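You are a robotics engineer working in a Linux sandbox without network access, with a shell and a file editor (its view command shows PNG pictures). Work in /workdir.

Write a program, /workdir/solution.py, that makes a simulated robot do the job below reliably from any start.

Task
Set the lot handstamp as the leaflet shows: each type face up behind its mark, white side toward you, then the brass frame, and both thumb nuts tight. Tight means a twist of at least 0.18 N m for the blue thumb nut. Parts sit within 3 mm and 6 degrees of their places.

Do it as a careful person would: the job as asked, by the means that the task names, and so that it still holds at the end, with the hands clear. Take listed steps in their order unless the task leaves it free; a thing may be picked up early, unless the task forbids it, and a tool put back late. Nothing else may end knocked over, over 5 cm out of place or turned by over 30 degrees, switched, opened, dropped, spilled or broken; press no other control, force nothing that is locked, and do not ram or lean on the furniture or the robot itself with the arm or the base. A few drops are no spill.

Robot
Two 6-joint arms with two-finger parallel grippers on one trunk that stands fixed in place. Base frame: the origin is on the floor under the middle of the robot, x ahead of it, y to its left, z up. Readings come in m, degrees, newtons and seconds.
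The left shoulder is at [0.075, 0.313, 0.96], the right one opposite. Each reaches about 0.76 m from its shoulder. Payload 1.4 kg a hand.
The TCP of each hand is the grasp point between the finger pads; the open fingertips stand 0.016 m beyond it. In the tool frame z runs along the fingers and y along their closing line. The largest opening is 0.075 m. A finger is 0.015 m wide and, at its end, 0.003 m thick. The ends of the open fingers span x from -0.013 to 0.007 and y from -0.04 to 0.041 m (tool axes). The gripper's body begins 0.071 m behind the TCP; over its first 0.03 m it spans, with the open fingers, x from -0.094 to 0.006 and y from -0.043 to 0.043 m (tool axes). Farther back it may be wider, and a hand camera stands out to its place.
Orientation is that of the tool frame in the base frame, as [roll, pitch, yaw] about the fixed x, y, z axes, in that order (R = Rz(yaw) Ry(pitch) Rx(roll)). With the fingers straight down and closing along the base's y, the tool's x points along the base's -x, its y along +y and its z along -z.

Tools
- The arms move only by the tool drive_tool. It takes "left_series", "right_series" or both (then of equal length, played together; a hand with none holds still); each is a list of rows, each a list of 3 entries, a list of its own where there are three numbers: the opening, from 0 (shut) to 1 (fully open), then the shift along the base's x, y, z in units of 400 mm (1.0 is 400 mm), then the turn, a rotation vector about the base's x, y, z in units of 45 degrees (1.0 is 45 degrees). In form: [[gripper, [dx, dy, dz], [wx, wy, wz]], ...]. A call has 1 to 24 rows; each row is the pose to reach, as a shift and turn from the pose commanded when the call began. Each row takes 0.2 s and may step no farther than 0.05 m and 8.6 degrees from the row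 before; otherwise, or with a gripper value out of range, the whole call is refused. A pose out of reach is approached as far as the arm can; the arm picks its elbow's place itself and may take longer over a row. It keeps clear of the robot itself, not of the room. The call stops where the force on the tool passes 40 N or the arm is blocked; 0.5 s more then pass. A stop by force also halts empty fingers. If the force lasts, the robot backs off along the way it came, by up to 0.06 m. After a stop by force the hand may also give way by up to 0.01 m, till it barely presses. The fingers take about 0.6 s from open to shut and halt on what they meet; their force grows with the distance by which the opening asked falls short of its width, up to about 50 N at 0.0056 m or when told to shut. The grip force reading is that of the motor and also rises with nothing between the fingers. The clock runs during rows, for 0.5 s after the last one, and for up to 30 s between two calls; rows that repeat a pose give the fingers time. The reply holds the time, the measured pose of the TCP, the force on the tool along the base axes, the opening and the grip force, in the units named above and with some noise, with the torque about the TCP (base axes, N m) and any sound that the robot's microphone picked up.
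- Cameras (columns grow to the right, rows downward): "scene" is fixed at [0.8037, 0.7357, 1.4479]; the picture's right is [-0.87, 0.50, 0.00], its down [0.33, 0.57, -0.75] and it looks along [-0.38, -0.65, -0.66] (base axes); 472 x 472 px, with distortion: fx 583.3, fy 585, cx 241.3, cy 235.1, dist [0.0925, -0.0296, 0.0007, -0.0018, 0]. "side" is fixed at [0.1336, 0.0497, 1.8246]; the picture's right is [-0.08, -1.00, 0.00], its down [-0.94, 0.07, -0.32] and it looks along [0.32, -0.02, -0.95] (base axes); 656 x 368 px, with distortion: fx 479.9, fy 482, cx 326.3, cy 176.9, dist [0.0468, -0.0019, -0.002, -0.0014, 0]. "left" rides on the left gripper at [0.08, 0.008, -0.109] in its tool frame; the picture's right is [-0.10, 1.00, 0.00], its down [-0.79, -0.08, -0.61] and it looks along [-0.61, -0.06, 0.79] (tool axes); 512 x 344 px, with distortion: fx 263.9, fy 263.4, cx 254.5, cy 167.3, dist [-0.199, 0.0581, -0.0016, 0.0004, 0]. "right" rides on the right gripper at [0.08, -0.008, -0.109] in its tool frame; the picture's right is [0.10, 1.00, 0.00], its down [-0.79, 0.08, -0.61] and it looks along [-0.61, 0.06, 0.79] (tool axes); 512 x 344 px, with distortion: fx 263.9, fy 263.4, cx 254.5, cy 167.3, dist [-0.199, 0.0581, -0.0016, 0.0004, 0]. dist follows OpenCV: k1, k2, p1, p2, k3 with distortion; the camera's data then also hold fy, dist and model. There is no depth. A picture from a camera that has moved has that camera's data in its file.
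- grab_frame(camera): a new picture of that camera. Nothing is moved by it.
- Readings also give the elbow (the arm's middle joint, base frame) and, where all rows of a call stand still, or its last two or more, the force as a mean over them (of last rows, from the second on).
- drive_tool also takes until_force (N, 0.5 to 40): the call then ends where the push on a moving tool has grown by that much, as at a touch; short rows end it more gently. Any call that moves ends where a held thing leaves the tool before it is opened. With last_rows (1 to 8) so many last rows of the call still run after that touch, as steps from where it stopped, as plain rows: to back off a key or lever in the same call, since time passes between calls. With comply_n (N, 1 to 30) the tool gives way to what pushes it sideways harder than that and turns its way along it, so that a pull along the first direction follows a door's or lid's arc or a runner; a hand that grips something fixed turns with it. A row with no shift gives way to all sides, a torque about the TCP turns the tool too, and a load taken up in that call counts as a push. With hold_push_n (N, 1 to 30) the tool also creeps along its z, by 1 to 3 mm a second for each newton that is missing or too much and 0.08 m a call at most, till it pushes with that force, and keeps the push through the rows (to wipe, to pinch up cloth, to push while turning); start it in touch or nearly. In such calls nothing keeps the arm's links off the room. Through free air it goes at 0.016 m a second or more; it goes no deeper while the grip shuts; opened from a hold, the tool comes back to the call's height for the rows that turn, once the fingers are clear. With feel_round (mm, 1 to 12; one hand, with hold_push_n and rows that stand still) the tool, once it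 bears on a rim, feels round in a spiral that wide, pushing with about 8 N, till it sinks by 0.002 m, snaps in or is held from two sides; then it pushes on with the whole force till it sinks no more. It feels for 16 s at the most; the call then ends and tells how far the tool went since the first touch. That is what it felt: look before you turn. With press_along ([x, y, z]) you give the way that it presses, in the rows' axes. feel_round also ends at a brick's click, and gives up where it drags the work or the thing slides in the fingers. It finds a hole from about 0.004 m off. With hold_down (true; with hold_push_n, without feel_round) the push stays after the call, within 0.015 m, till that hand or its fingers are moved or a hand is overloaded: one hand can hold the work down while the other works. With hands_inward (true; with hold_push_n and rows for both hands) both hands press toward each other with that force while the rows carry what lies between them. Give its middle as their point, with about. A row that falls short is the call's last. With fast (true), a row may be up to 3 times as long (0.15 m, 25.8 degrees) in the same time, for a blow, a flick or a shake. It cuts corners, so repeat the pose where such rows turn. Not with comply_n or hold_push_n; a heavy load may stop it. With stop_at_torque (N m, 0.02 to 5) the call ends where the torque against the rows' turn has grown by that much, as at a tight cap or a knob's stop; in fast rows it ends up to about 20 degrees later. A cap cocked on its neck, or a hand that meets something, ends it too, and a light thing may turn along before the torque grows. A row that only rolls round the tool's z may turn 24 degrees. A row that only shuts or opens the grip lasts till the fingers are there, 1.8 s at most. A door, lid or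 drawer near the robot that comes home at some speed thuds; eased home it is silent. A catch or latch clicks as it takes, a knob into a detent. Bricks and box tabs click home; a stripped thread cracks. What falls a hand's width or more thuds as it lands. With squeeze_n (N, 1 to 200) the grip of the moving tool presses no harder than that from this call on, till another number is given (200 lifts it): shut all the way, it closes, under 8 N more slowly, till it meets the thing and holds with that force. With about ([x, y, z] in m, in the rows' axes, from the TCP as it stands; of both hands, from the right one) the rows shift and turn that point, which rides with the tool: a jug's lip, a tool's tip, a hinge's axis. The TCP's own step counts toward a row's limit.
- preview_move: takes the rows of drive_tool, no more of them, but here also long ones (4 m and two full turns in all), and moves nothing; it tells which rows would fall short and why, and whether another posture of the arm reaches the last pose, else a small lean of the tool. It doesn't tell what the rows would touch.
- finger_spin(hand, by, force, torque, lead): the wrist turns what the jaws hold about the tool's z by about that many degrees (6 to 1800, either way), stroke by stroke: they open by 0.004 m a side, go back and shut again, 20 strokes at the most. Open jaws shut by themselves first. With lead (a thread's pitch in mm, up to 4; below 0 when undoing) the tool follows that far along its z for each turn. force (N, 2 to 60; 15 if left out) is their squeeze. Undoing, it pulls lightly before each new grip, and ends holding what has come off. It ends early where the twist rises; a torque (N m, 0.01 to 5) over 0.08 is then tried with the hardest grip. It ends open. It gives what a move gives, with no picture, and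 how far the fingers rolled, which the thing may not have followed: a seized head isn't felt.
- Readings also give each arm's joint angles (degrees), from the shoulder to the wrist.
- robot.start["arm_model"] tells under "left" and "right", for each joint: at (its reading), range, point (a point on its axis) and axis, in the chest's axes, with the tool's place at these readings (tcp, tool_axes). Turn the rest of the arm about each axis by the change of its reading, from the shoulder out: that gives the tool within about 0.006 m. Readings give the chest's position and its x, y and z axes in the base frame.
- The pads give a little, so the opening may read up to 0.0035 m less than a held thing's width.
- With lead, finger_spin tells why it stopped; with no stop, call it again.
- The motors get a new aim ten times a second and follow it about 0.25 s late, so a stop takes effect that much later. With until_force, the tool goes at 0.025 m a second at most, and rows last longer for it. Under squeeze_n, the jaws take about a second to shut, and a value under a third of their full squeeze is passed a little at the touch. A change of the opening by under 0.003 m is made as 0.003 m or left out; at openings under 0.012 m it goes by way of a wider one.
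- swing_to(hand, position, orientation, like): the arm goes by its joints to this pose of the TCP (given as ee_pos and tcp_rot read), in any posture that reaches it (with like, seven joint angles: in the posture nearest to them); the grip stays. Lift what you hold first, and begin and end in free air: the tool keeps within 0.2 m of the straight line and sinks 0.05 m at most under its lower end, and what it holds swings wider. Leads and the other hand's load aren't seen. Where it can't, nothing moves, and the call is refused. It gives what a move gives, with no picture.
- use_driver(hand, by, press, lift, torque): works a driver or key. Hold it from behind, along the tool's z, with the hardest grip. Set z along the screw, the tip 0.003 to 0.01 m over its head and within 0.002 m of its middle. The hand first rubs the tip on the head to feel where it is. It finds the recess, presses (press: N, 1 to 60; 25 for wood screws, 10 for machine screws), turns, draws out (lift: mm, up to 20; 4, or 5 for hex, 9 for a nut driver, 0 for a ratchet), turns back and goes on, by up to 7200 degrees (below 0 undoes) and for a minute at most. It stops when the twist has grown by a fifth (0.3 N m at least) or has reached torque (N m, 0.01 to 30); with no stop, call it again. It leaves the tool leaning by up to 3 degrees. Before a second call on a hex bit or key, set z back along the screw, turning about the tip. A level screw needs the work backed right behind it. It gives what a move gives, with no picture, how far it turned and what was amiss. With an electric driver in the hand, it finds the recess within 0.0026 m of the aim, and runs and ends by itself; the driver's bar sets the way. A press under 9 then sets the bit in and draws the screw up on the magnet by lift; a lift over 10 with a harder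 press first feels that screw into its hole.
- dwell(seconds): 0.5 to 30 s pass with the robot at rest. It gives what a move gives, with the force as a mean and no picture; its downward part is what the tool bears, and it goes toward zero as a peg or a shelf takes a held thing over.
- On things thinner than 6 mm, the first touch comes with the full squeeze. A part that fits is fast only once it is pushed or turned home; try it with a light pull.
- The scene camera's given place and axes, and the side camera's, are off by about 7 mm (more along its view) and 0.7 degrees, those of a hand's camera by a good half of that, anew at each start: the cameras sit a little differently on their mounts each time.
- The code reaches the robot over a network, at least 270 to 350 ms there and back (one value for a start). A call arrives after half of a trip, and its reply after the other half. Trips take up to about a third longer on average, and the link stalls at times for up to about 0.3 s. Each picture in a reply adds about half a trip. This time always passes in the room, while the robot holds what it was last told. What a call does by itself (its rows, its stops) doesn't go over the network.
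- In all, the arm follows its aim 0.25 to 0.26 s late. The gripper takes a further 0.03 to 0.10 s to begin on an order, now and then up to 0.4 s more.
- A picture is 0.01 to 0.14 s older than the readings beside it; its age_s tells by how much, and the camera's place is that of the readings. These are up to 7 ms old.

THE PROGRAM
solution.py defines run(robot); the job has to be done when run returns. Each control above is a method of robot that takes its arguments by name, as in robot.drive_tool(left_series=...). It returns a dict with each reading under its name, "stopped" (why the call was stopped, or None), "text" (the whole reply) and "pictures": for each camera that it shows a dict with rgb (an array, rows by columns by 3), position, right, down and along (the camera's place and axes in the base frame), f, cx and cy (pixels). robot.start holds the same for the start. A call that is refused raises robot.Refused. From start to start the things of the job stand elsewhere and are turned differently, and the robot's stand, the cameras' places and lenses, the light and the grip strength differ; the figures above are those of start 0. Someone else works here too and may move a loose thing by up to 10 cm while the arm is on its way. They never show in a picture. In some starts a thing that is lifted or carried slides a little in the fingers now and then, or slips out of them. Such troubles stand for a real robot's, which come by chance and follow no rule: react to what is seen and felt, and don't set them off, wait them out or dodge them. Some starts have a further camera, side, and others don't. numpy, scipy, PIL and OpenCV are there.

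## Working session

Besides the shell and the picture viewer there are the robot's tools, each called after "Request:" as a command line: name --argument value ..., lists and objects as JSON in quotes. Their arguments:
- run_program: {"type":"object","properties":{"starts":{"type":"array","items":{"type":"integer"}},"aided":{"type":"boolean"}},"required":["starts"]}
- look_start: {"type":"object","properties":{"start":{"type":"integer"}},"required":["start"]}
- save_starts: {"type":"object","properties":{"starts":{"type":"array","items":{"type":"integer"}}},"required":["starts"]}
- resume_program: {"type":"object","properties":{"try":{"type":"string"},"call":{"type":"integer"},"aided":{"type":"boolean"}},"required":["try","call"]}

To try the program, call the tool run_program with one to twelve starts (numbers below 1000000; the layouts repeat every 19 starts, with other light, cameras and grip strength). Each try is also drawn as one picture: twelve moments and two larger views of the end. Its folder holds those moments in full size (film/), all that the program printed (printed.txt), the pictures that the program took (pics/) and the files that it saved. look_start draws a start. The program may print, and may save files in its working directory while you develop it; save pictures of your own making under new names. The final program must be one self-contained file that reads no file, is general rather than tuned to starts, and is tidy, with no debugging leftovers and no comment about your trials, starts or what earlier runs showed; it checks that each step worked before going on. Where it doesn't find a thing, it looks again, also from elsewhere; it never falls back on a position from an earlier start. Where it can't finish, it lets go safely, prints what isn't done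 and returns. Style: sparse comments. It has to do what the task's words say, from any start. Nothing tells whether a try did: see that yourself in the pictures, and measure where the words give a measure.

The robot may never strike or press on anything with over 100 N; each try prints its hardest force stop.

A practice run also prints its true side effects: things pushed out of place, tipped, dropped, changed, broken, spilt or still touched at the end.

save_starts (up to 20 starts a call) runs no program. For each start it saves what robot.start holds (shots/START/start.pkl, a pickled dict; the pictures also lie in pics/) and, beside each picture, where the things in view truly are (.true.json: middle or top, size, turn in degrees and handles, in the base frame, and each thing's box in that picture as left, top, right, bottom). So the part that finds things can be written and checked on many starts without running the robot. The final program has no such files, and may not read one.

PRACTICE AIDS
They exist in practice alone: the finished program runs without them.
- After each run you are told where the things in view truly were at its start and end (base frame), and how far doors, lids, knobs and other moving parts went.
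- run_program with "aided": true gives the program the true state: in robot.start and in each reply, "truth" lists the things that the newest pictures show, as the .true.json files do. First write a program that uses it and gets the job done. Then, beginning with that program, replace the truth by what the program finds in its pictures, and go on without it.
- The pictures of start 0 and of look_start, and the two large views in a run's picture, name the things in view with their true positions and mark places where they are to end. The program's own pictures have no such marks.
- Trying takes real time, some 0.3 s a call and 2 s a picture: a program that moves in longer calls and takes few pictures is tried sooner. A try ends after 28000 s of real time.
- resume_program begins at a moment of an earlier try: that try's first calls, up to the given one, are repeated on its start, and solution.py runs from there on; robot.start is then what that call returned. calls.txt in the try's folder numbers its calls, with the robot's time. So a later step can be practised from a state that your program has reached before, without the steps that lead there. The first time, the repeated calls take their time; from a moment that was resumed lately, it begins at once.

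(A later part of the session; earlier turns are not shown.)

Request:
run_program --starts '[173,175,176,177,178,179,180,181,186,188]' --aided true

```text
start 173: the program ran to its end; ended at 572 s after 304 calls; force stops 0; side effects: none; picture: runs/050_start173/film.png
truly, at the start (base frame, m): figure nine type middle [0.383, 0.255, 0.74], turned -90.0 degrees; figure two type middle [0.383, 0.167, 0.74], turned -90.0 degrees; letter l type middle [0.383, 0.123, 0.74], turned -90.0 degrees; figure three type middle [0.445, 0.211, 0.74], turned -90.0 degrees; figure seven type middle [0.445, 0.167, 0.74], turned -90.0 degrees; figure four type middle [0.445, 0.123, 0.74], turned -90.0 degrees; letter t type middle [0.383, -0.311, 0.74], turned -90.0 degrees; letter o type middle [0.383, -0.355, 0.74], turned -90.0 degrees; brass clamp frame middle [0.543, -0.263, 0.738], turned -90.0 degrees; blue thumb nut middle [0.444, -0.261, 0.728], turned -50.0 degrees; blue thumb nut middle [0.453, -0.315, 0.728], turned -90.0 degrees; packing carton front flap middle [0.47, 0.415, 0.87], turned to 6.0 degrees (shut -90.0, open 60.0); letter f type middle [0.383, -0.223, 0.74], turned -90.0 degrees; figure one type middle [0.383, -0.267, 0.74], turned -90.0 degrees; packing carton left flap middle [0.53, 0.5, 0.866], turned to 7.0 degrees (shut -90.0, open 60.0); handstamp block middle [0.428, -0.05, 0.744], turned -90.0 degrees
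truly, at the end (base frame, m): figure nine type middle [0.429, -0.014, 0.756], turned -90.0 degrees; figure two type middle [0.428, -0.027, 0.756], turned -90.0 degrees; letter l type middle [0.429, -0.099, 0.756], turned -90.0 degrees; figure three type middle [0.429, 0.0, 0.756], turned -90.0 degrees; figure seven type middle [0.428, -0.041, 0.756], turned -91.0 degrees; figure four type middle [0.428, -0.058, 0.756], turned -90.0 degrees; letter t type middle [0.429, -0.072, 0.756], turned -90.0 degrees; letter o type middle [0.429, -0.085, 0.756], turned -90.0 degrees; brass clamp frame middle [0.551, -0.26, 0.738], turned -90.0 degrees; blue thumb nut middle [0.444, -0.261, 0.728], turned -50.0 degrees; blue thumb nut middle [0.453, -0.315, 0.728], turned -90.0 degrees; packing carton front flap middle [0.47, 0.415, 0.87], turned to 6.0 degrees (shut -90.0, open 60.0); packing carton left flap middle [0.53, 0.5, 0.866], turned to 7.0 degrees (shut -90.0, open 60.0); figure one type middle [0.383, -0.267, 0.74], turned -90.0 degrees; packing carton right flap middle [0.53, 0.33, 0.866], turned to 5.0 degrees (shut -90.0, open 60.0); dispatch card middle [0.43, 0.65, 0.71], turned -87.0 degrees
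truly, parts that move: packing carton front flap turns from -90 (shut) to 60 (open) degrees: 6 at the start, 6 to 6 on the way, 6 at the end; packing carton left flap turns from -90 (shut) to 60 (open) degrees: 7 at the start, 7 to 7 on the way, 7 at the end; packing carton right flap turns from -90 (shut) to 60 (open) degrees: 5 at the start, 5 to 5 on the way, 5 at the end; packing carton back flap turns from -90 (shut) to 60 (open) degrees: 4 at the start, 4 to 4 on the way, 4 at the end
Trouble: no free way for the right hand
Trouble: no free way for the right hand
Trouble: no free way for the right hand
Trouble: no free way for the right hand
Trouble: no free way for the right hand
Trouble: no free way for the right hand
Trouble: no free way for the right hand
Trouble: no free way for the right hand
Stopped: no free way for the right hand
Trouble: no free way for the right hand
Trouble: no free way for the right hand
Trouble: no free way for the right hand
Trouble: no free way for the right hand
Trouble: no free way for the right hand
Trouble: no free way for the right hand
Trouble: no free way for the right hand
Trouble: no free way for the right hand
Not done: brass frame, a tight thumb nut, a tight thumb nut

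start 175: the program ran to its end; ended at 1419 s after 633 calls; force stops 0; side effects: none; picture: runs/050_start175/film.png
truly, at the start (base frame, m): figure nine type middle [0.383, 0.255, 0.74], turned -90.0 degrees; figure two type middle [0.383, 0.167, 0.74], turned -90.0 degrees; letter l type middle [0.383, 0.123, 0.74], turned -90.0 degrees; figure three type middle [0.445, 0.211, 0.74], turned -90.0 degrees; figure seven type middle [0.445, 0.167, 0.74], turned -90.0 degrees; figure four type middle [0.451, 0.103, 0.74], turned 6.0 degrees; letter t type middle [0.383, -0.311, 0.74], turned -90.0 degrees; letter o type middle [0.383, -0.355, 0.74], turned -90.0 degrees; brass clamp frame middle [0.543, -0.263, 0.738], turned -90.0 degrees; blue thumb nut middle [0.453, -0.245, 0.728], turned -90.0 degrees; blue thumb nut middle [0.472, -0.317, 0.728], turned 123.0 degrees; packing carton front flap middle [0.47, 0.415, 0.87], turned to 6.0 degrees (shut -90.0, open 60.0); packing carton left flap middle [0.53, 0.5, 0.866], turned to 7.0 degrees (shut -90.0, open 60.0); packing carton right flap middle [0.53, 0.33, 0.866], turned to 5.0 degrees (shut -90.0, open 60.0); packing carton back flap middle [0.589, 0.415, 0.87], turned to 4.0 degrees (shut -90.0, open 60.0); packing carton middle [0.53, 0.415, 0.773], turned -90.0 degrees
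truly, at the end (base frame, m): figure nine type middle [0.428, -0.013, 0.756], turned -90.0 degrees; figure two type middle [0.428, -0.027, 0.756], turned -90.0 degrees; letter l type middle [0.427, -0.098, 0.756], turned -90.0 degrees; figure three type middle [0.428, 0.0, 0.756], turned -90.0 degrees; figure seven type middle [0.428, -0.041, 0.756], turned -90.0 degrees; figure four type middle [0.428, -0.057, 0.756], turned -90.0 degrees; letter t type middle [0.428, -0.071, 0.756], turned -90.0 degrees; letter o type middle [0.428, -0.084, 0.756], turned -90.0 degrees; brass clamp frame middle [0.428, -0.048, 0.752], turned -90.0 degrees; blue thumb nut middle [0.429, 0.045, 0.762], turned -78.0 degrees; blue thumb nut middle [0.428, -0.143, 0.762], turned 146.0 degrees; packing carton front flap middle [0.47, 0.415, 0.87], turned to 6.0 degrees (shut -90.0, open 60.0); packing carton left flap middle [0.53, 0.5, 0.866], turned to 7.0 degrees (shut -90.0, open 60.0); figure one type middle [0.383, -0.266, 0.74], turned -90.0 degrees; packing carton right flap middle [0.53, 0.33, 0.866], turned to 5.0 degrees (shut -90.0, open 60.0); dispatch card middle [0.43, 0.65, 0.71], turned -87.0 degrees
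truly, parts that move: packing carton front flap turns from -90 (shut) to 60 (open) degrees: 6 at the start, 6 to 6 on the way, 6 at the end; packing carton left flap turns from -90 (shut) to 60 (open) degrees: 7 at the start, 7 to 7 on the way, 7 at the end; packing carton right flap turns from -90 (shut) to 60 (open) degrees: 5 at the start, 5 to 5 on the way, 5 at the end; packing carton back flap turns from -90 (shut) to 60 (open) degrees: 4 at the start, 4 to 4 on the way, 4 at the end
The handstamp is set.

start 176: the program ran to its end; ended at 1773 s after 834 calls; force stops 0; side effects: none; picture: runs/050_start176/film.png
truly, at the start (base frame, m): figure nine type middle [0.383, 0.205, 0.74], turned -90.0 degrees; figure two type middle [0.383, 0.117, 0.74], turned -90.0 degrees; letter l type middle [0.383, 0.073, 0.74], turned -90.0 degrees; figure three type middle [0.445, 0.161, 0.74], turned -90.0 degrees; figure seven type middle [0.445, 0.117, 0.74], turned -90.0 degrees; figure four type middle [0.445, 0.058, 0.74], turned 176.0 degrees; letter t type middle [0.383, -0.361, 0.74], turned -90.0 degrees; letter o type middle [0.383, -0.405, 0.74], turned -90.0 degrees; brass clamp frame middle [0.543, -0.313, 0.738], turned -90.0 degrees; blue thumb nut middle [0.453, -0.295, 0.728], turned -90.0 degrees; blue thumb nut middle [0.471, -0.35, 0.728], turned -124.0 degrees; packing carton front flap middle [0.47, 0.365, 0.87], turned to 6.0 degrees (shut -90.0, open 60.0); packing carton left flap middle [0.53, 0.45, 0.866], turned to 7.0 degrees (shut -90.0, open 60.0); letter f type middle [0.383, -0.273, 0.74], turned -90.0 degrees; figure one type middle [0.383, -0.317, 0.74], turned -90.0 degrees; packing carton right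 flap middle [0.53, 0.28, 0.866], turned to 5.0 degrees (shut -90.0, open 60.0)
truly, at the end (base frame, m): figure nine type middle [0.428, -0.064, 0.756], turned -90.0 degrees; figure two type middle [0.428, -0.077, 0.756], turned -90.0 degrees; letter l type middle [0.427, -0.149, 0.756], turned -90.0 degrees; figure three type middle [0.428, -0.05, 0.756], turned -90.0 degrees; figure seven type middle [0.428, -0.091, 0.756], turned -90.0 degrees; figure four type middle [0.427, -0.107, 0.756], turned -90.0 degrees; letter t type middle [0.427, -0.121, 0.756], turned -90.0 degrees; letter o type middle [0.427, -0.135, 0.756], turned -90.0 degrees; brass clamp frame middle [0.427, -0.1, 0.752], turned -90.0 degrees; blue thumb nut middle [0.428, -0.005, 0.762], turned 174.0 degrees; blue thumb nut middle [0.427, -0.193, 0.762], turned -44.0 degrees; packing carton front flap middle [0.47, 0.365, 0.87], turned to 6.0 degrees (shut -90.0, open 60.0); figure one type middle [0.383, -0.317, 0.74], turned -90.0 degrees; dispatch card middle [0.43, 0.6, 0.71], turned -87.0 degrees; letter f type middle [0.383, -0.273, 0.74], turned -90.0 degrees; packing carton right flap middle [0.53, 0.28, 0.866], turned to 5.0 degrees (shut -90.0, open 60.0)
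truly, parts that move: packing carton front flap turns from -90 (shut) to 60 (open) degrees: 6 at the start, 6 to 6 on the way, 6 at the end; packing carton left flap turns from -90 (shut) to 60 (open) degrees: 7 at the start, 7 to 7 on the way, 7 at the end; packing carton right flap turns from -90 (shut) to 60 (open) degrees: 5 at the start, 5 to 5 on the way, 5 at the end; packing carton back flap turns from -90 (shut) to 60 (open) degrees: 4 at the start, 4 to 4 on the way, 4 at the end
Trouble: unseen
Trouble: unseen
Trouble: unseen
Trouble: unseen
Trouble: unseen
Trouble: the type 9 is not where it was
Trouble: no free way for the left hand
The handstamp is set.

start 177: the program ran to its end; ended at 1497 s after 699 calls; force stops 0; side effects: none; picture: runs/050_start177/film.png
truly, at the start (base frame, m): figure nine type middle [0.383, 0.205, 0.74], turned -90.0 degrees; figure two type middle [0.383, 0.117, 0.74], turned -90.0 degrees; letter l type middle [0.383, 0.073, 0.74], turned -90.0 degrees; figure three type middle [0.445, 0.161, 0.74], turned -90.0 degrees; figure seven type middle [0.445, 0.117, 0.74], turned -90.0 degrees; figure four type middle [0.445, 0.073, 0.74], turned -90.0 degrees; letter t type middle [0.383, -0.361, 0.74], turned -90.0 degrees; letter o type middle [0.383, -0.405, 0.74], turned -90.0 degrees; brass clamp frame middle [0.543, -0.313, 0.738], turned -90.0 degrees; blue thumb nut middle [0.453, -0.295, 0.728], turned -90.0 degrees; blue thumb nut middle [0.453, -0.365, 0.728], turned -90.0 degrees; packing carton front flap middle [0.47, 0.365, 0.87], turned to 6.0 degrees (shut -90.0, open 60.0); packing carton left flap middle [0.53, 0.45, 0.866], turned to 7.0 degrees (shut -90.0, open 60.0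); packing carton back flap middle [0.589, 0.365, 0.87], turned to 4.0 degrees (shut -90.0, open 60.0); packing carton right flap middle [0.53, 0.28, 0.866], turned to 5.0 degrees (shut -90.0, open 60.0); packing carton middle [0.53, 0.365, 0.773], turned -90.0 degrees
truly, at the end (base frame, m): figure nine type middle [0.428, -0.064, 0.756], turned -90.0 degrees; figure two type middle [0.427, -0.078, 0.756], turned -90.0 degrees; letter l type middle [0.427, -0.147, 0.756], turned -90.0 degrees; figure three type middle [0.428, -0.051, 0.756], turned -90.0 degrees; figure seven type middle [0.427, -0.092, 0.756], turned -90.0 degrees; figure four type middle [0.427, -0.106, 0.756], turned -90.0 degrees; letter t type middle [0.427, -0.12, 0.756], turned -90.0 degrees; letter o type middle [0.427, -0.133, 0.756], turned -90.0 degrees; brass clamp frame middle [0.427, -0.099, 0.752], turned -90.0 degrees; blue thumb nut middle [0.428, -0.005, 0.762], turned -99.0 degrees; blue thumb nut middle [0.427, -0.193, 0.762], turned -20.0 degrees; packing carton front flap middle [0.47, 0.365, 0.87], turned to 6.0 degrees (shut -90.0, open 60.0); figure one type middle [0.382, -0.317, 0.74], turned -90.0 degrees; packing carton left flap middle [0.53, 0.45, 0.866], turned to 7.0 degrees (shut -90.0, open 60.0); dispatch card middle [0.43, 0.6, 0.71], turned -87.0 degrees; letter f type middle [0.383, -0.273, 0.74], turned -90.0 degrees
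truly, parts that move: packing carton front flap turns from -90 (shut) to 60 (open) degrees: 6 at the start, 6 to 6 on the way, 6 at the end; packing carton left flap turns from -90 (shut) to 60 (open) degrees: 7 at the start, 7 to 7 on the way, 7 at the end; packing carton back flap turns from -90 (shut) to 60 (open) degrees: 4 at the start, 4 to 4 on the way, 4 at the end; packing carton right flap turns from -90 (shut) to 60 (open) degrees: 5 at the start, 5 to 5 on the way, 5 at the end
The handstamp is set.

start 178: the program ran to its end; ended at 1938 s after 972 calls; force stops 0; side effects: none; picture: runs/050_start178/film.png
truly, at the start (base frame, m): figure nine type middle [0.383, 0.205, 0.74], turned -90.0 degrees; figure two type middle [0.383, 0.117, 0.74], turned -90.0 degrees; letter l type middle [0.383, 0.073, 0.74], turned -90.0 degrees; figure three type middle [0.445, 0.161, 0.74], turned -90.0 degrees; figure seven type middle [0.445, 0.117, 0.74], turned -90.0 degrees; figure four type middle [0.445, 0.073, 0.74], turned -90.0 degrees; letter t type middle [0.383, -0.361, 0.74], turned -90.0 degrees; letter o type middle [0.383, -0.405, 0.74], turned -90.0 degrees; brass clamp frame middle [0.543, -0.313, 0.738], turned -90.0 degrees; blue thumb nut middle [0.441, -0.283, 0.728], turned 105.0 degrees; blue thumb nut middle [0.453, -0.365, 0.728], turned -90.0 degrees; letter e type middle [0.383, 0.161, 0.74], turned -90.0 degrees; stamp leaflet middle [0.56, 0.018, 0.867], turned -90.0 degrees; figure five type middle [0.445, 0.205, 0.74], turned -90.0 degrees; handstamp block middle [0.428, -0.1, 0.744], turned -90.0 degrees; packing carton right flap middle [0.53, 0.28, 0.866], turned to 5.0 degrees (shut -90.0, open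 60.0)
truly, at the end (base frame, m): figure nine type middle [0.427, -0.064, 0.756], turned -90.0 degrees; figure two type middle [0.427, -0.078, 0.756], turned -90.0 degrees; letter l type middle [0.427, -0.149, 0.756], turned -90.0 degrees; figure three type middle [0.427, -0.05, 0.756], turned -90.0 degrees; figure seven type middle [0.427, -0.092, 0.756], turned -90.0 degrees; figure four type middle [0.427, -0.108, 0.756], turned -90.0 degrees; letter t type middle [0.427, -0.121, 0.756], turned -90.0 degrees; letter o type middle [0.427, -0.135, 0.756], turned -90.0 degrees; brass clamp frame middle [0.427, -0.099, 0.752], turned -90.0 degrees; blue thumb nut middle [0.428, -0.005, 0.762], turned 154.0 degrees; blue thumb nut middle [0.427, -0.193, 0.762], turned -8.0 degrees; packing carton front flap middle [0.47, 0.365, 0.87], turned to 6.0 degrees (shut -90.0, open 60.0); figure one type middle [0.382, -0.317, 0.74], turned -90.0 degrees; packing carton left flap middle [0.53, 0.45, 0.866], turned to 7.0 degrees (shut -90.0, open 60.0); letter f type middle [0.383, -0.273, 0.74], turned -90.0 degrees; dispatch card middle [0.43, 0.6, 0.71], turned -87.0 degrees
truly, parts that move: packing carton right flap turns from -90 (shut) to 60 (open) degrees: 5 at the start, 5 to 5 on the way, 5 at the end; packing carton front flap turns from -90 (shut) to 60 (open) degrees: 6 at the start, 6 to 6 on the way, 6 at the end; packing carton left flap turns from -90 (shut) to 60 (open) degrees: 7 at the start, 7 to 7 on the way, 7 at the end; packing carton back flap turns from -90 (shut) to 60 (open) degrees: 4 at the start, 4 to 4 on the way, 4 at the end
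The handstamp is set.

start 179: the program ran to its end; ended at 1458 s after 713 calls; force stops 0; side effects: none; picture: runs/050_start179/film.png
truly, at the start (base frame, m): figure nine type middle [0.43, 0.369, 0.74], turned 12.0 degrees; figure two type middle [0.433, 0.267, 0.74], turned -90.0 degrees; letter l type middle [0.433, 0.223, 0.74], turned -90.0 degrees; figure three type middle [0.495, 0.311, 0.74], turned -90.0 degrees; figure seven type middle [0.495, 0.267, 0.74], turned -90.0 degrees; figure four type middle [0.495, 0.223, 0.74], turned -90.0 degrees; letter t type middle [0.433, -0.211, 0.74], turned -90.0 degrees; letter o type middle [0.433, -0.255, 0.74], turned -90.0 degrees; brass clamp frame middle [0.593, -0.163, 0.738], turned -90.0 degrees; blue thumb nut middle [0.503, -0.145, 0.728], turned -90.0 degrees; blue thumb nut middle [0.514, -0.21, 0.728], turned -145.0 degrees; letter e type middle [0.433, 0.311, 0.74], turned -90.0 degrees; stamp leaflet middle [0.61, 0.168, 0.867], turned -90.0 degrees; handstamp block middle [0.478, 0.05, 0.744], turned -90.0 degrees; figure five type middle [0.495, 0.355, 0.74], turned -90.0 degrees; packing carton right flap middle [0.58, 0.43, 0.866], turned to 5.0 degrees (shut -90.0, open 60.0)
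truly, at the end (base frame, m): figure nine type middle [0.478, 0.086, 0.756], turned -90.0 degrees; figure two type middle [0.478, 0.072, 0.756], turned -90.0 degrees; letter l type middle [0.477, 0.001, 0.756], turned -90.0 degrees; figure three type middle [0.478, 0.1, 0.756], turned -90.0 degrees; figure seven type middle [0.478, 0.058, 0.756], turned -90.0 degrees; figure four type middle [0.478, 0.043, 0.756], turned -90.0 degrees; letter t type middle [0.478, 0.029, 0.756], turned -90.0 degrees; letter o type middle [0.477, 0.015, 0.756], turned -90.0 degrees; brass clamp frame middle [0.477, 0.05, 0.752], turned -90.0 degrees; blue thumb nut middle [0.479, 0.145, 0.762], turned 117.0 degrees; blue thumb nut middle [0.477, -0.043, 0.762], turned 156.0 degrees; packing carton front flap middle [0.52, 0.515, 0.87], turned to 6.0 degrees (shut -90.0, open 60.0); letter e type middle [0.433, 0.311, 0.74], turned -90.0 degrees; packing carton right flap middle [0.58, 0.43, 0.866], turned to 5.0 degrees (shut -90.0, open 60.0); figure five type middle [0.495, 0.355, 0.74], turned -90.0 degrees; packing carton left flap middle [0.58, 0.6, 0.866], turned to 7.0 degrees (shut -90.0, open 60.0)
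truly, parts that move: packing carton right flap turns from -90 (shut) to 60 (open) degrees: 5 at the start, 5 to 5 on the way, 5 at the end; packing carton front flap turns from -90 (shut) to 60 (open) degrees: 6 at the start, 6 to 6 on the way, 6 at the end; packing carton left flap turns from -90 (shut) to 60 (open) degrees: 7 at the start, 7 to 7 on the way, 7 at the end
The handstamp is set.

start 180: the program ran to its end; ended at 1498 s after 731 calls; force stops 0; side effects: none; picture: runs/050_start180/film.png
truly, at the start (base frame, m): figure nine type middle [0.383, 0.255, 0.74], turned -90.0 degrees; figure two type middle [0.383, 0.167, 0.74], turned -90.0 degrees; letter l type middle [0.383, 0.123, 0.74], turned -90.0 degrees; figure three type middle [0.445, 0.211, 0.74], turned -90.0 degrees; figure seven type middle [0.445, 0.167, 0.74], turned -90.0 degrees; figure four type middle [0.445, 0.123, 0.74], turned -90.0 degrees; letter t type middle [0.383, -0.311, 0.74], turned -90.0 degrees; letter o type middle [0.383, -0.355, 0.74], turned -90.0 degrees; brass clamp frame middle [0.543, -0.263, 0.738], turned -90.0 degrees; blue thumb nut middle [0.466, -0.232, 0.728], turned -134.0 degrees; blue thumb nut middle [0.453, -0.315, 0.728], turned -90.0 degrees; letter e type middle [0.383, 0.211, 0.74], turned -90.0 degrees; stamp leaflet middle [0.56, 0.068, 0.867], turned -90.0 degrees; figure five type middle [0.445, 0.255, 0.74], turned -90.0 degrees; handstamp block middle [0.428, -0.05, 0.744], turned -90.0 degrees; packing carton right flap middle [0.53, 0.33, 0.866], turned to 5.0 degrees (shut -90.0, open 60.0)
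truly, at the end (base frame, m): figure nine type middle [0.428, -0.014, 0.756], turned -91.0 degrees; figure two type middle [0.428, -0.028, 0.756], turned -91.0 degrees; letter l type middle [0.427, -0.099, 0.756], turned -90.0 degrees; figure three type middle [0.428, 0.0, 0.756], turned -91.0 degrees; figure seven type middle [0.427, -0.042, 0.756], turned -91.0 degrees; figure four type middle [0.427, -0.057, 0.756], turned -91.0 degrees; letter t type middle [0.427, -0.071, 0.756], turned -90.0 degrees; letter o type middle [0.427, -0.085, 0.756], turned -90.0 degrees; brass clamp frame middle [0.427, -0.049, 0.752], turned -90.0 degrees; blue thumb nut middle [0.428, 0.045, 0.762], turned -75.0 degrees; blue thumb nut middle [0.427, -0.143, 0.762], turned -148.0 degrees; packing carton front flap middle [0.47, 0.415, 0.87], turned to 6.0 degrees (shut -90.0, open 60.0); packing carton left flap middle [0.53, 0.5, 0.866], turned to 7.0 degrees (shut -90.0, open 60.0); figure one type middle [0.383, -0.267, 0.74], turned -90.0 degrees; packing carton right flap middle [0.53, 0.33, 0.866], turned to 5.0 degrees (shut -90.0, open 60.0); letter f type middle [0.383, -0.223, 0.74], turned -90.0 degrees
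truly, parts that move: packing carton right flap turns from -90 (shut) to 60 (open) degrees: 5 at the start, 5 to 5 on the way, 5 at the end; packing carton front flap turns from -90 (shut) to 60 (open) degrees: 6 at the start, 6 to 6 on the way, 6 at the end; packing carton left flap turns from -90 (shut) to 60 (open) degrees: 7 at the start, 7 to 7 on the way, 7 at the end; packing carton back flap turns from -90 (shut) to 60 (open) degrees: 4 at the start, 4 to 4 on the way, 4 at the end
The handstamp is set.

start 181: the program ran to its end; ended at 1412 s after 637 calls; force stops 0; side effects: none; picture: runs/050_start181/film.png
truly, at the start (base frame, m): figure nine type middle [0.383, 0.305, 0.74], turned -90.0 degrees; figure two type middle [0.383, 0.217, 0.74], turned -90.0 degrees; letter l type middle [0.383, 0.173, 0.74], turned -90.0 degrees; figure three type middle [0.445, 0.261, 0.74], turned -90.0 degrees; figure seven type middle [0.445, 0.217, 0.74], turned -90.0 degrees; figure four type middle [0.445, 0.173, 0.74], turned -90.0 degrees; letter t type middle [0.383, -0.261, 0.74], turned -90.0 degrees; letter o type middle [0.383, -0.305, 0.74], turned -90.0 degrees; brass clamp frame middle [0.543, -0.213, 0.738], turned -90.0 degrees; blue thumb nut middle [0.448, -0.176, 0.728], turned 29.0 degrees; blue thumb nut middle [0.453, -0.265, 0.728], turned -90.0 degrees; letter e type middle [0.383, 0.261, 0.74], turned -90.0 degrees; stamp leaflet middle [0.56, 0.118, 0.867], turned -90.0 degrees; handstamp block middle [0.428, 0.0, 0.744], turned -90.0 degrees; figure five type middle [0.445, 0.305, 0.74], turned -90.0 degrees; packing carton right flap middle [0.53, 0.38, 0.866], turned to 5.0 degrees (shut -90.0, open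 60.0)
truly, at the end (base frame, m): figure nine type middle [0.429, 0.036, 0.756], turned -90.0 degrees; figure two type middle [0.429, 0.023, 0.756], turned -90.0 degrees; letter l type middle [0.429, -0.049, 0.756], turned -90.0 degrees; figure three type middle [0.429, 0.05, 0.756], turned -90.0 degrees; figure seven type middle [0.429, 0.008, 0.756], turned -89.0 degrees; figure four type middle [0.429, -0.007, 0.756], turned -91.0 degrees; letter t type middle [0.429, -0.021, 0.756], turned -91.0 degrees; letter o type middle [0.428, -0.035, 0.756], turned -90.0 degrees; brass clamp frame middle [0.385, -0.046, 0.738], turned -88.0 degrees; blue thumb nut middle [0.448, -0.176, 0.728], turned 29.0 degrees; blue thumb nut middle [0.453, -0.265, 0.728], turned -90.0 degrees; packing carton front flap middle [0.47, 0.465, 0.87], turned to 6.0 degrees (shut -90.0, open 60.0); packing carton left flap middle [0.53, 0.55, 0.866], turned to 7.0 degrees (shut -90.0, open 60.0); packing carton right flap middle [0.53, 0.38, 0.866], turned to 5.0 degrees (shut -90.0, open 60.0); letter e type middle [0.383, 0.261, 0.74], turned -90.0 degrees; figure five type middle [0.445, 0.305, 0.74], turned -90.0 degrees
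truly, parts that move: packing carton right flap turns from -90 (shut) to 60 (open) degrees: 5 at the start, 5 to 5 on the way, 5 at the end; packing carton front flap turns from -90 (shut) to 60 (open) degrees: 6 at the start, 6 to 6 on the way, 6 at the end; packing carton left flap turns from -90 (shut) to 60 (open) degrees: 7 at the start, 7 to 7 on the way, 7 at the end
Trouble: stopped in row 15 (right hand): the held thing left the tool; the commanded pose is now the measured one
Trouble: the brass frame was not found
Trouble: the brass frame was not found
Trouble: the brass frame was not found
Trouble: the brass frame was not found
Trouble: the brass frame was not found
Trouble: the brass frame was not found
Trouble: the brass frame was not found
Stopped: the brass frame was not found
Not done: brass frame, a tight thumb nut, a tight thumb nut

start 186: the program ran to its end; ended at 1483 s after 711 calls; force stops 0; side effects: none; picture: runs/050_start186/film.png
truly, at the start (base frame, m): figure nine type middle [0.433, 0.305, 0.74], turned -90.0 degrees; figure two type middle [0.433, 0.217, 0.74], turned -90.0 degrees; letter l type middle [0.433, 0.173, 0.74], turned -90.0 degrees; figure three type middle [0.495, 0.261, 0.74], turned -90.0 degrees; figure seven type middle [0.495, 0.217, 0.74], turned -90.0 degrees; figure four type middle [0.495, 0.173, 0.74], turned -90.0 degrees; letter t type middle [0.433, -0.261, 0.74], turned -90.0 degrees; letter o type middle [0.433, -0.305, 0.74], turned -90.0 degrees; brass clamp frame middle [0.593, -0.213, 0.738], turned -90.0 degrees; blue thumb nut middle [0.503, -0.195, 0.728], turned -90.0 degrees; blue thumb nut middle [0.503, -0.265, 0.728], turned -90.0 degrees; packing carton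 front flap middle [0.52, 0.465, 0.87], turned to 6.0 degrees (shut -90.0, open 60.0); packing carton left flap middle [0.58, 0.55, 0.866], turned to 7.0 degrees (shut -90.0, open 60.0); packing carton right flap middle [0.58, 0.38, 0.866], turned to 5.0 degrees (shut -90.0, open 60.0); packing carton middle [0.58, 0.465, 0.773], turned -90.0 degrees; packing carton back flap middle [0.639, 0.465, 0.87], turned to 4.0 degrees (shut -90.0, open 60.0)
truly, at the end (base frame, m): figure nine type middle [0.478, 0.036, 0.756], turned -91.0 degrees; figure two type middle [0.478, 0.022, 0.756], turned -91.0 degrees; letter l type middle [0.477, -0.048, 0.756], turned -90.0 degrees; figure three type middle [0.478, 0.05, 0.756], turned -91.0 degrees; figure seven type middle [0.478, 0.008, 0.756], turned -91.0 degrees; figure four type middle [0.478, -0.007, 0.756], turned -90.0 degrees; letter t type middle [0.478, -0.021, 0.756], turned -90.0 degrees; letter o type middle [0.477, -0.035, 0.756], turned -90.0 degrees; brass clamp frame middle [0.477, 0.0, 0.752], turned -90.0 degrees; blue thumb nut middle [0.479, 0.095, 0.762], turned 108.0 degrees; blue thumb nut middle [0.477, -0.093, 0.762], turned -53.0 degrees; packing carton front flap middle [0.52, 0.465, 0.87], turned to 6.0 degrees (shut -90.0, open 60.0); packing carton left flap middle [0.58, 0.55, 0.866], turned to 7.0 degrees (shut -90.0, open 60.0); letter e type middle [0.433, 0.261, 0.74], turned -90.0 degrees; packing carton right flap middle [0.58, 0.38, 0.866], turned to 5.0 degrees (shut -90.0, open 60.0); figure five type middle [0.495, 0.305, 0.74], turned -90.0 degrees
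truly, parts that move: packing carton front flap turns from -90 (shut) to 60 (open) degrees: 6 at the start, 6 to 6 on the way, 6 at the end; packing carton left flap turns from -90 (shut) to 60 (open) degrees: 7 at the start, 7 to 7 on the way, 7 at the end; packing carton right flap turns from -90 (shut) to 60 (open) degrees: 5 at the start, 5 to 5 on the way, 5 at the end; packing carton back flap turns from -90 (shut) to 60 (open) degrees: 4 at the start, 4 to 4 on the way, 4 at the end
Trouble: stopped in row 7 (left hand): the held thing left the tool; the commanded pose is now the measured one
Trouble: stopped in row 4 (right hand): the held thing left the tool; the commanded pose is now the measured one
The handstamp is set.

start 188: the program ran to its end; ended at 1607 s after 769 calls; force stops 0; side effects: none; picture: runs/050_start188/film.png
truly, at the start (base frame, m): figure nine type middle [0.433, 0.355, 0.74], turned -90.0 degrees; figure two type middle [0.433, 0.267, 0.74], turned -90.0 degrees; letter l type middle [0.433, 0.223, 0.74], turned -90.0 degrees; figure three type middle [0.495, 0.311, 0.74], turned -90.0 degrees; figure seven type middle [0.495, 0.267, 0.74], turned -90.0 degrees; figure four type middle [0.495, 0.223, 0.74], turned -90.0 degrees; letter t type middle [0.433, -0.211, 0.74], turned -90.0 degrees; letter o type middle [0.433, -0.255, 0.74], turned -90.0 degrees; brass clamp frame middle [0.593, -0.163, 0.738], turned -90.0 degrees; blue thumb nut middle [0.503, -0.145, 0.728], turned -90.0 degrees; blue thumb nut middle [0.503, -0.215, 0.728], turned -90.0 degrees; letter e type middle [0.433, 0.311, 0.74], turned -90.0 degrees; stamp leaflet middle [0.61, 0.168, 0.867], turned -90.0 degrees; handstamp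 block middle [0.478, 0.05, 0.744], turned -90.0 degrees; figure five type middle [0.495, 0.355, 0.74], turned -90.0 degrees; stamp board middle [0.544, 0.05, 0.722], turned -90.0 degrees
truly, at the end (base frame, m): figure nine type middle [0.478, 0.085, 0.756], turned -90.0 degrees; figure two type middle [0.478, 0.071, 0.756], turned -90.0 degrees; letter l type middle [0.477, 0.002, 0.756], turned -90.0 degrees; figure three type middle [0.478, 0.099, 0.756], turned -90.0 degrees; figure seven type middle [0.478, 0.057, 0.756], turned -90.0 degrees; figure four type middle [0.478, 0.044, 0.756], turned -90.0 degrees; letter t type middle [0.477, 0.03, 0.756], turned -90.0 degrees; letter o type middle [0.477, 0.016, 0.756], turned -90.0 degrees; brass clamp frame middle [0.477, 0.05, 0.752], turned -90.0 degrees; blue thumb nut middle [0.479, 0.145, 0.762], turned -130.0 degrees; blue thumb nut middle [0.477, -0.043, 0.762], turned -100.0 degrees; packing carton front flap middle [0.52, 0.515, 0.87], turned to 6.0 degrees (shut -90.0, open 60.0); letter e type middle [0.433, 0.311, 0.74], turned -90.0 degrees; packing carton right flap middle [0.58, 0.43, 0.866], turned to 5.0 degrees (shut -90.0, open 60.0); figure five type middle [0.495, 0.355, 0.74], turned -90.0 degrees; packing carton middle [0.58, 0.515, 0.773], turned -90.0 degrees
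truly, parts that move: packing carton right flap turns from -90 (shut) to 60 (open) degrees: 5 at the start, 5 to 5 on the way, 5 at the end; packing carton front flap turns from -90 (shut) to 60 (open) degrees: 6 at the start, 6 to 6 on the way, 6 at the end
Trouble: stopped in row 7 (right hand): the held thing left the tool; the commanded pose is now the measured one
The handstamp is set.
```

```bash
cd /workdir; awk '/done check_line/{f=1} f' runs/050_start173/trace.txt | grep -v "offset type" | cut -c1-220 | head -40; echo ------; awk '/done check_line/{f=1} f' runs/050_start181/trace.txt | grep -v "offset type" | cut -c1-220 | head -50
```

```text
done check_line clock 485 cpu 2
checkpoint c243 call 243
  pick right brass frame[114.9 -212.9 11.9 | 0.1 0.0 0.1] y90 t0 c0.0
    k087 r t494 0.71 [0.9 0.7 1.1 | 0.4 -0.2 -0.0] block:77/9 frame:60/149  
    k088 r t497 0.76 [-0.0 -1.3 0.5 | 0.1 0.0 -0.2] block:49/2 frame:70/206  
     send 2 [115.1 -212.6 29.9 | 0.1 -0.1 90.2] F[0.1, -0.2, 2.1] M[0.14, 0.11, 0.02] o39.6 f54
    k089 r t501 0.72 [-0.1 -1.3 0.1 | -0.0 0.1 -0.1] block:0/1 frame:59/190  
    k090 r t503 0.81 [0.1 0.4 -2.4 | 0.1 0.1 0.1] block:72/16 frame:69/186 held [116.3 -211.4 53.3 | 1.1 -0.1 0.1]  TRUE[ 0.7 -0.6  0.7] y-0 t0/1
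>> Trouble: no free way for the right hand
  clear_hand
     send 3 [117.7 -213.0 71.6 | -0.2 -0.4 90.2] F[-0.1, -0.2, -4.7] M[-0.02, 0.01, 0.03] o39.6 f54
     send 4 [117.0 -213.3 109.4 | -0.1 -0.3 90.2] F[0.6, 0.5, -5.6] M[-0.04, 0.0, 0.0] o39.6 f54
    k091 r t508 0.76 [0.1 0.7 -1.3 | 0.1 0.0 0.0] block:83/26 frame:71/158 held [117.0 -211.0 89.7 | 1.4 -0.0 0.0]  TRUE[ 1.  -0.9  0.3] y-0 t0/1
  put right [-125.0 0.0 -12.0 | 0.0 0.0 0.0]
>> Trouble: no free way for the right hand
  clear_hand
     send 3 [118.6 -212.0 108.0 | -0.2 -0.6 90.3] F[0.7, 0.1, -4.1] M[0.01, -0.03, 0.01] o39.6 f54
    k092 r t512 0.72 [-0.5 -0.4 0.5 | -0.0 0.1 0.0] block:63/27 frame:73/158 held [118.0 -210.7 90.0 | 1.5 -0.3 0.0]  TRUE[ 1.  -1.2  0. ] y-0 t1/2
  put right [-125.0 0.0 -12.0 | 0.0 0.0 0.0]
>> Trouble: no free way for the right hand
  clear_hand
     send 3 [118.2 -212.4 108.6 | -0.2 -0.6 90.3] F[-0.5, 0.3, -3.8] M[-0.03, -0.02, 0.01] o39.6 f54
    k093 r t515 0.77 [0.0 0.0 0.1 | 0.0 -0.0 -0.0] block:78/26 frame:71/158 held [118.1 -210.7 90.2 | 1.5 -0.3 0.1]  TRUE[ 0.9 -1.2 -0.2] y-0 t1/2
  put right [-125.0 0.0 -12.0 | 0.0 0.0 0.0]
>> Trouble: no free way for the right hand
  clear_hand
     send 3 [118.4 -212.2 108.8 | -0.2 -0.6 90.3] F[-0.1, -0.3, -4.5] M[0.01, -0.03, 0.0] o39.6 f54
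    k094 r t518 0.76 [-0.0 -0.0 -0.0 | 0.0 0.0 0.0] block:74/27 frame:72/157 held [118.3 -210.6 90.3 | 1.5 -0.3 0.0]  TRUE[ 0.7 -1.3  0.7] y-0 t1/2
  put right [-125.0 0.0 -12.0 | 0.0 0.0 10.0]
>> Trouble: no free way for the right hand
  clear_hand
     send 3 [118.5 -212.3 108.9 | -0.2 -0.6 90.3] F[-1.1, 0.3, -3.6] M[-0.01, -0.04, 0.01] o39.6 f54
    k095 r t522 0.76 [0.0 -0.0 -0.0 | 0.0 -0.0 -0.0] block:70/27 frame:72/157 held [118.5 -210.5 90.3 | 1.5 -0.3 0.1]  TRUE[ 0.6 -0.4  0.7] y-0 t1/1
  put right [-125.0 0.0 -12.0 | 0.0 0.0 -10.0]
>> Trouble: no free way for the right hand
  clear_hand
     send 3 [118.7 -212.3 108.9 | -0.2 -0.7 90.3] F[0.0, -0.1, -3.7] M[-0.03, 0.0, 0.01] o39.6 f54
    k096 r t525 0.77 [-0.1 0.1 0.1 | -0.0 0.0 0.0] block:84/27 frame:71/158 held [118.5 -210.6 90.5 | 1.5 -0.4 0.1]  TRUE[ 0.5 -0.3  0.5] y-0 t1/2
  put right [-125.0 0.0 -12.0 | 0.0 0.0 10.0]
>> Trouble: no free way for the right hand
------
done check_line clock 477 cpu 2
checkpoint c229 call 229
  pick right brass frame[114.7 -211.7 12.0 | -0.0 0.1 -0.0] y90 t0 c0.0
    k084 r t486 0.76 [-0.3 1.0 1.1 | -0.1 -0.1 0.1] block:86/12 frame:66/172  
    k085 r t489 0.75 [-0.2 -0.1 -1.0 | -0.0 0.1 -0.0] block:100/3 frame:58/245  
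     send 2 [114.8 -212.2 30.0 | -0.0 -0.1 90.1] F[0.8, 0.6, 2.4] M[-0.09, 0.15, 0.04] o39.8 f54
    k086 r t493 0.79 [0.2 -0.1 0.4 | 0.0 -0.0 -0.1] block:68/5 frame:54/229  
    k087 r t495 0.81 [-0.0 0.7 -2.5 | 0.1 0.1 0.1] block:68/17 frame:69/186 held [115.0 -212.6 52.8 | 1.0 -0.3 -0.0]  TRUE[ 1.  -1.3  0.2] y0 t0/1
   STOP stopped in row 15 (right hand): the held thing left the tool; the commanded pose is now the measured one
>> Trouble: stopped in row 15 (right hand): the held thing left the tool; the commanded pose is now the measured one
  clear_hand
     send 3 [-27.2 -9.8 174.0 | -0.8 -1.7 90.3] F[0.5, 0.0, -0.9] M[0.0, 0.03, 0.01] o0.0 f41
  view_from [-27.   -9.6  15. ] 90
    k088 r t509 0.77 [0.6 -1.1 -0.1 | 0.0 -0.0 0.0] block:79/376  
  view_from [-10   0  15] 90
    k089 r t511 0.80 [-0.0 -0.4 1.7 | 0.1 -0.1 -0.1] block:80/374  
  view_from [-120    0   15] 90
    k090 r t515 0.72 [2.5 -0.5 -0.4 | -0.0 -0.1 -0.2] block:71/223  
  view_from [ -10 -145   15] 90
    k091 r t519 0.76 [-0.2 1.6 0.6 | 0.1 -0.0 0.1] block:80/352  
  view_from [-10 145  15] 90
    k092 r t523 0.83 [1.8 -2.1 0.2 | -0.2 0.1 -0.3] block:92/106  
  view_from [-120 -145   15] 90
    k093 r t528 0.67 [1.0 1.7 -0.0 | -0.0 -0.1 0.4] block:55/199  
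  view_from [-120  145   15] 90
    k094 r t533 0.70 [1.6 -1.9 0.1 | -0.3 0.2 -0.3] block:51/160  
  view_from [ 120 -160   15] 90
    k095 r t538 0.86 [-0.8 1.9 0.5 | 0.2 -0.1 0.1] block:93/178  
  view_from [ -10 -290   15] 90
    k096 r t542 0.73 [-0.5 1.4 -0.1 | -0.1 0.2 0.1] block:77/144  
  view_from [-120 -290   15] 90
    k097 r t545 0.72 [0.3 -0.2 0.9 | -0.1 -0.1 -0.3] block:70/102  
  view_from [-10 290  15] 90
    k098 l t554 0.81 [2.1 2.1 3.7 | -0.4 0.3 0.1] block:81/97  
  view_from [-120  290   15] 90
    k099 l t557 0.63 [1.6 0.0 0.0 | -0.1 0.1 0.2] block:46/103  
  view_from [ 120 -290   15] 90
    k100 r t565 0.68 [-1.0 -2.7 -1.1 | -0.1 0.1 0.0] block:100/22  
  view_from [-10   0  15] 90
    k101 r t571 0.76 [-1.3 2.1 -0.4 | 0.1 -0.1 0.3] block:68/329  
  view_from [-120    0   15] 90
    k102 r t575 0.75 [2.9 -1.4 0.3 | -0.1 -0.1 -0.3] block:69/224  
  view_from [ -10 -145   15] 90
    k103 r t578 0.78 [-0.6 1.4 0.0 | 0.2 0.1 0.2] block:79/367  
  view_from [-10 145  15] 90
    k104 r t583 0.83 [1.0 -1.1 -0.2 | -0.1 0.2 -0.3] block:68/225  
  view_from [-120 -145   15] 90
    k105 r t588 0.72 [0.6 1.0 0.0 | -0.0 -0.2 0.4] block:74/281  
  view_from [-120  145   15] 90
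    k106 r t594 0.72 [1.2 -1.7 -0.1 | -0.2 0.2 -0.2] block:55/160  
```

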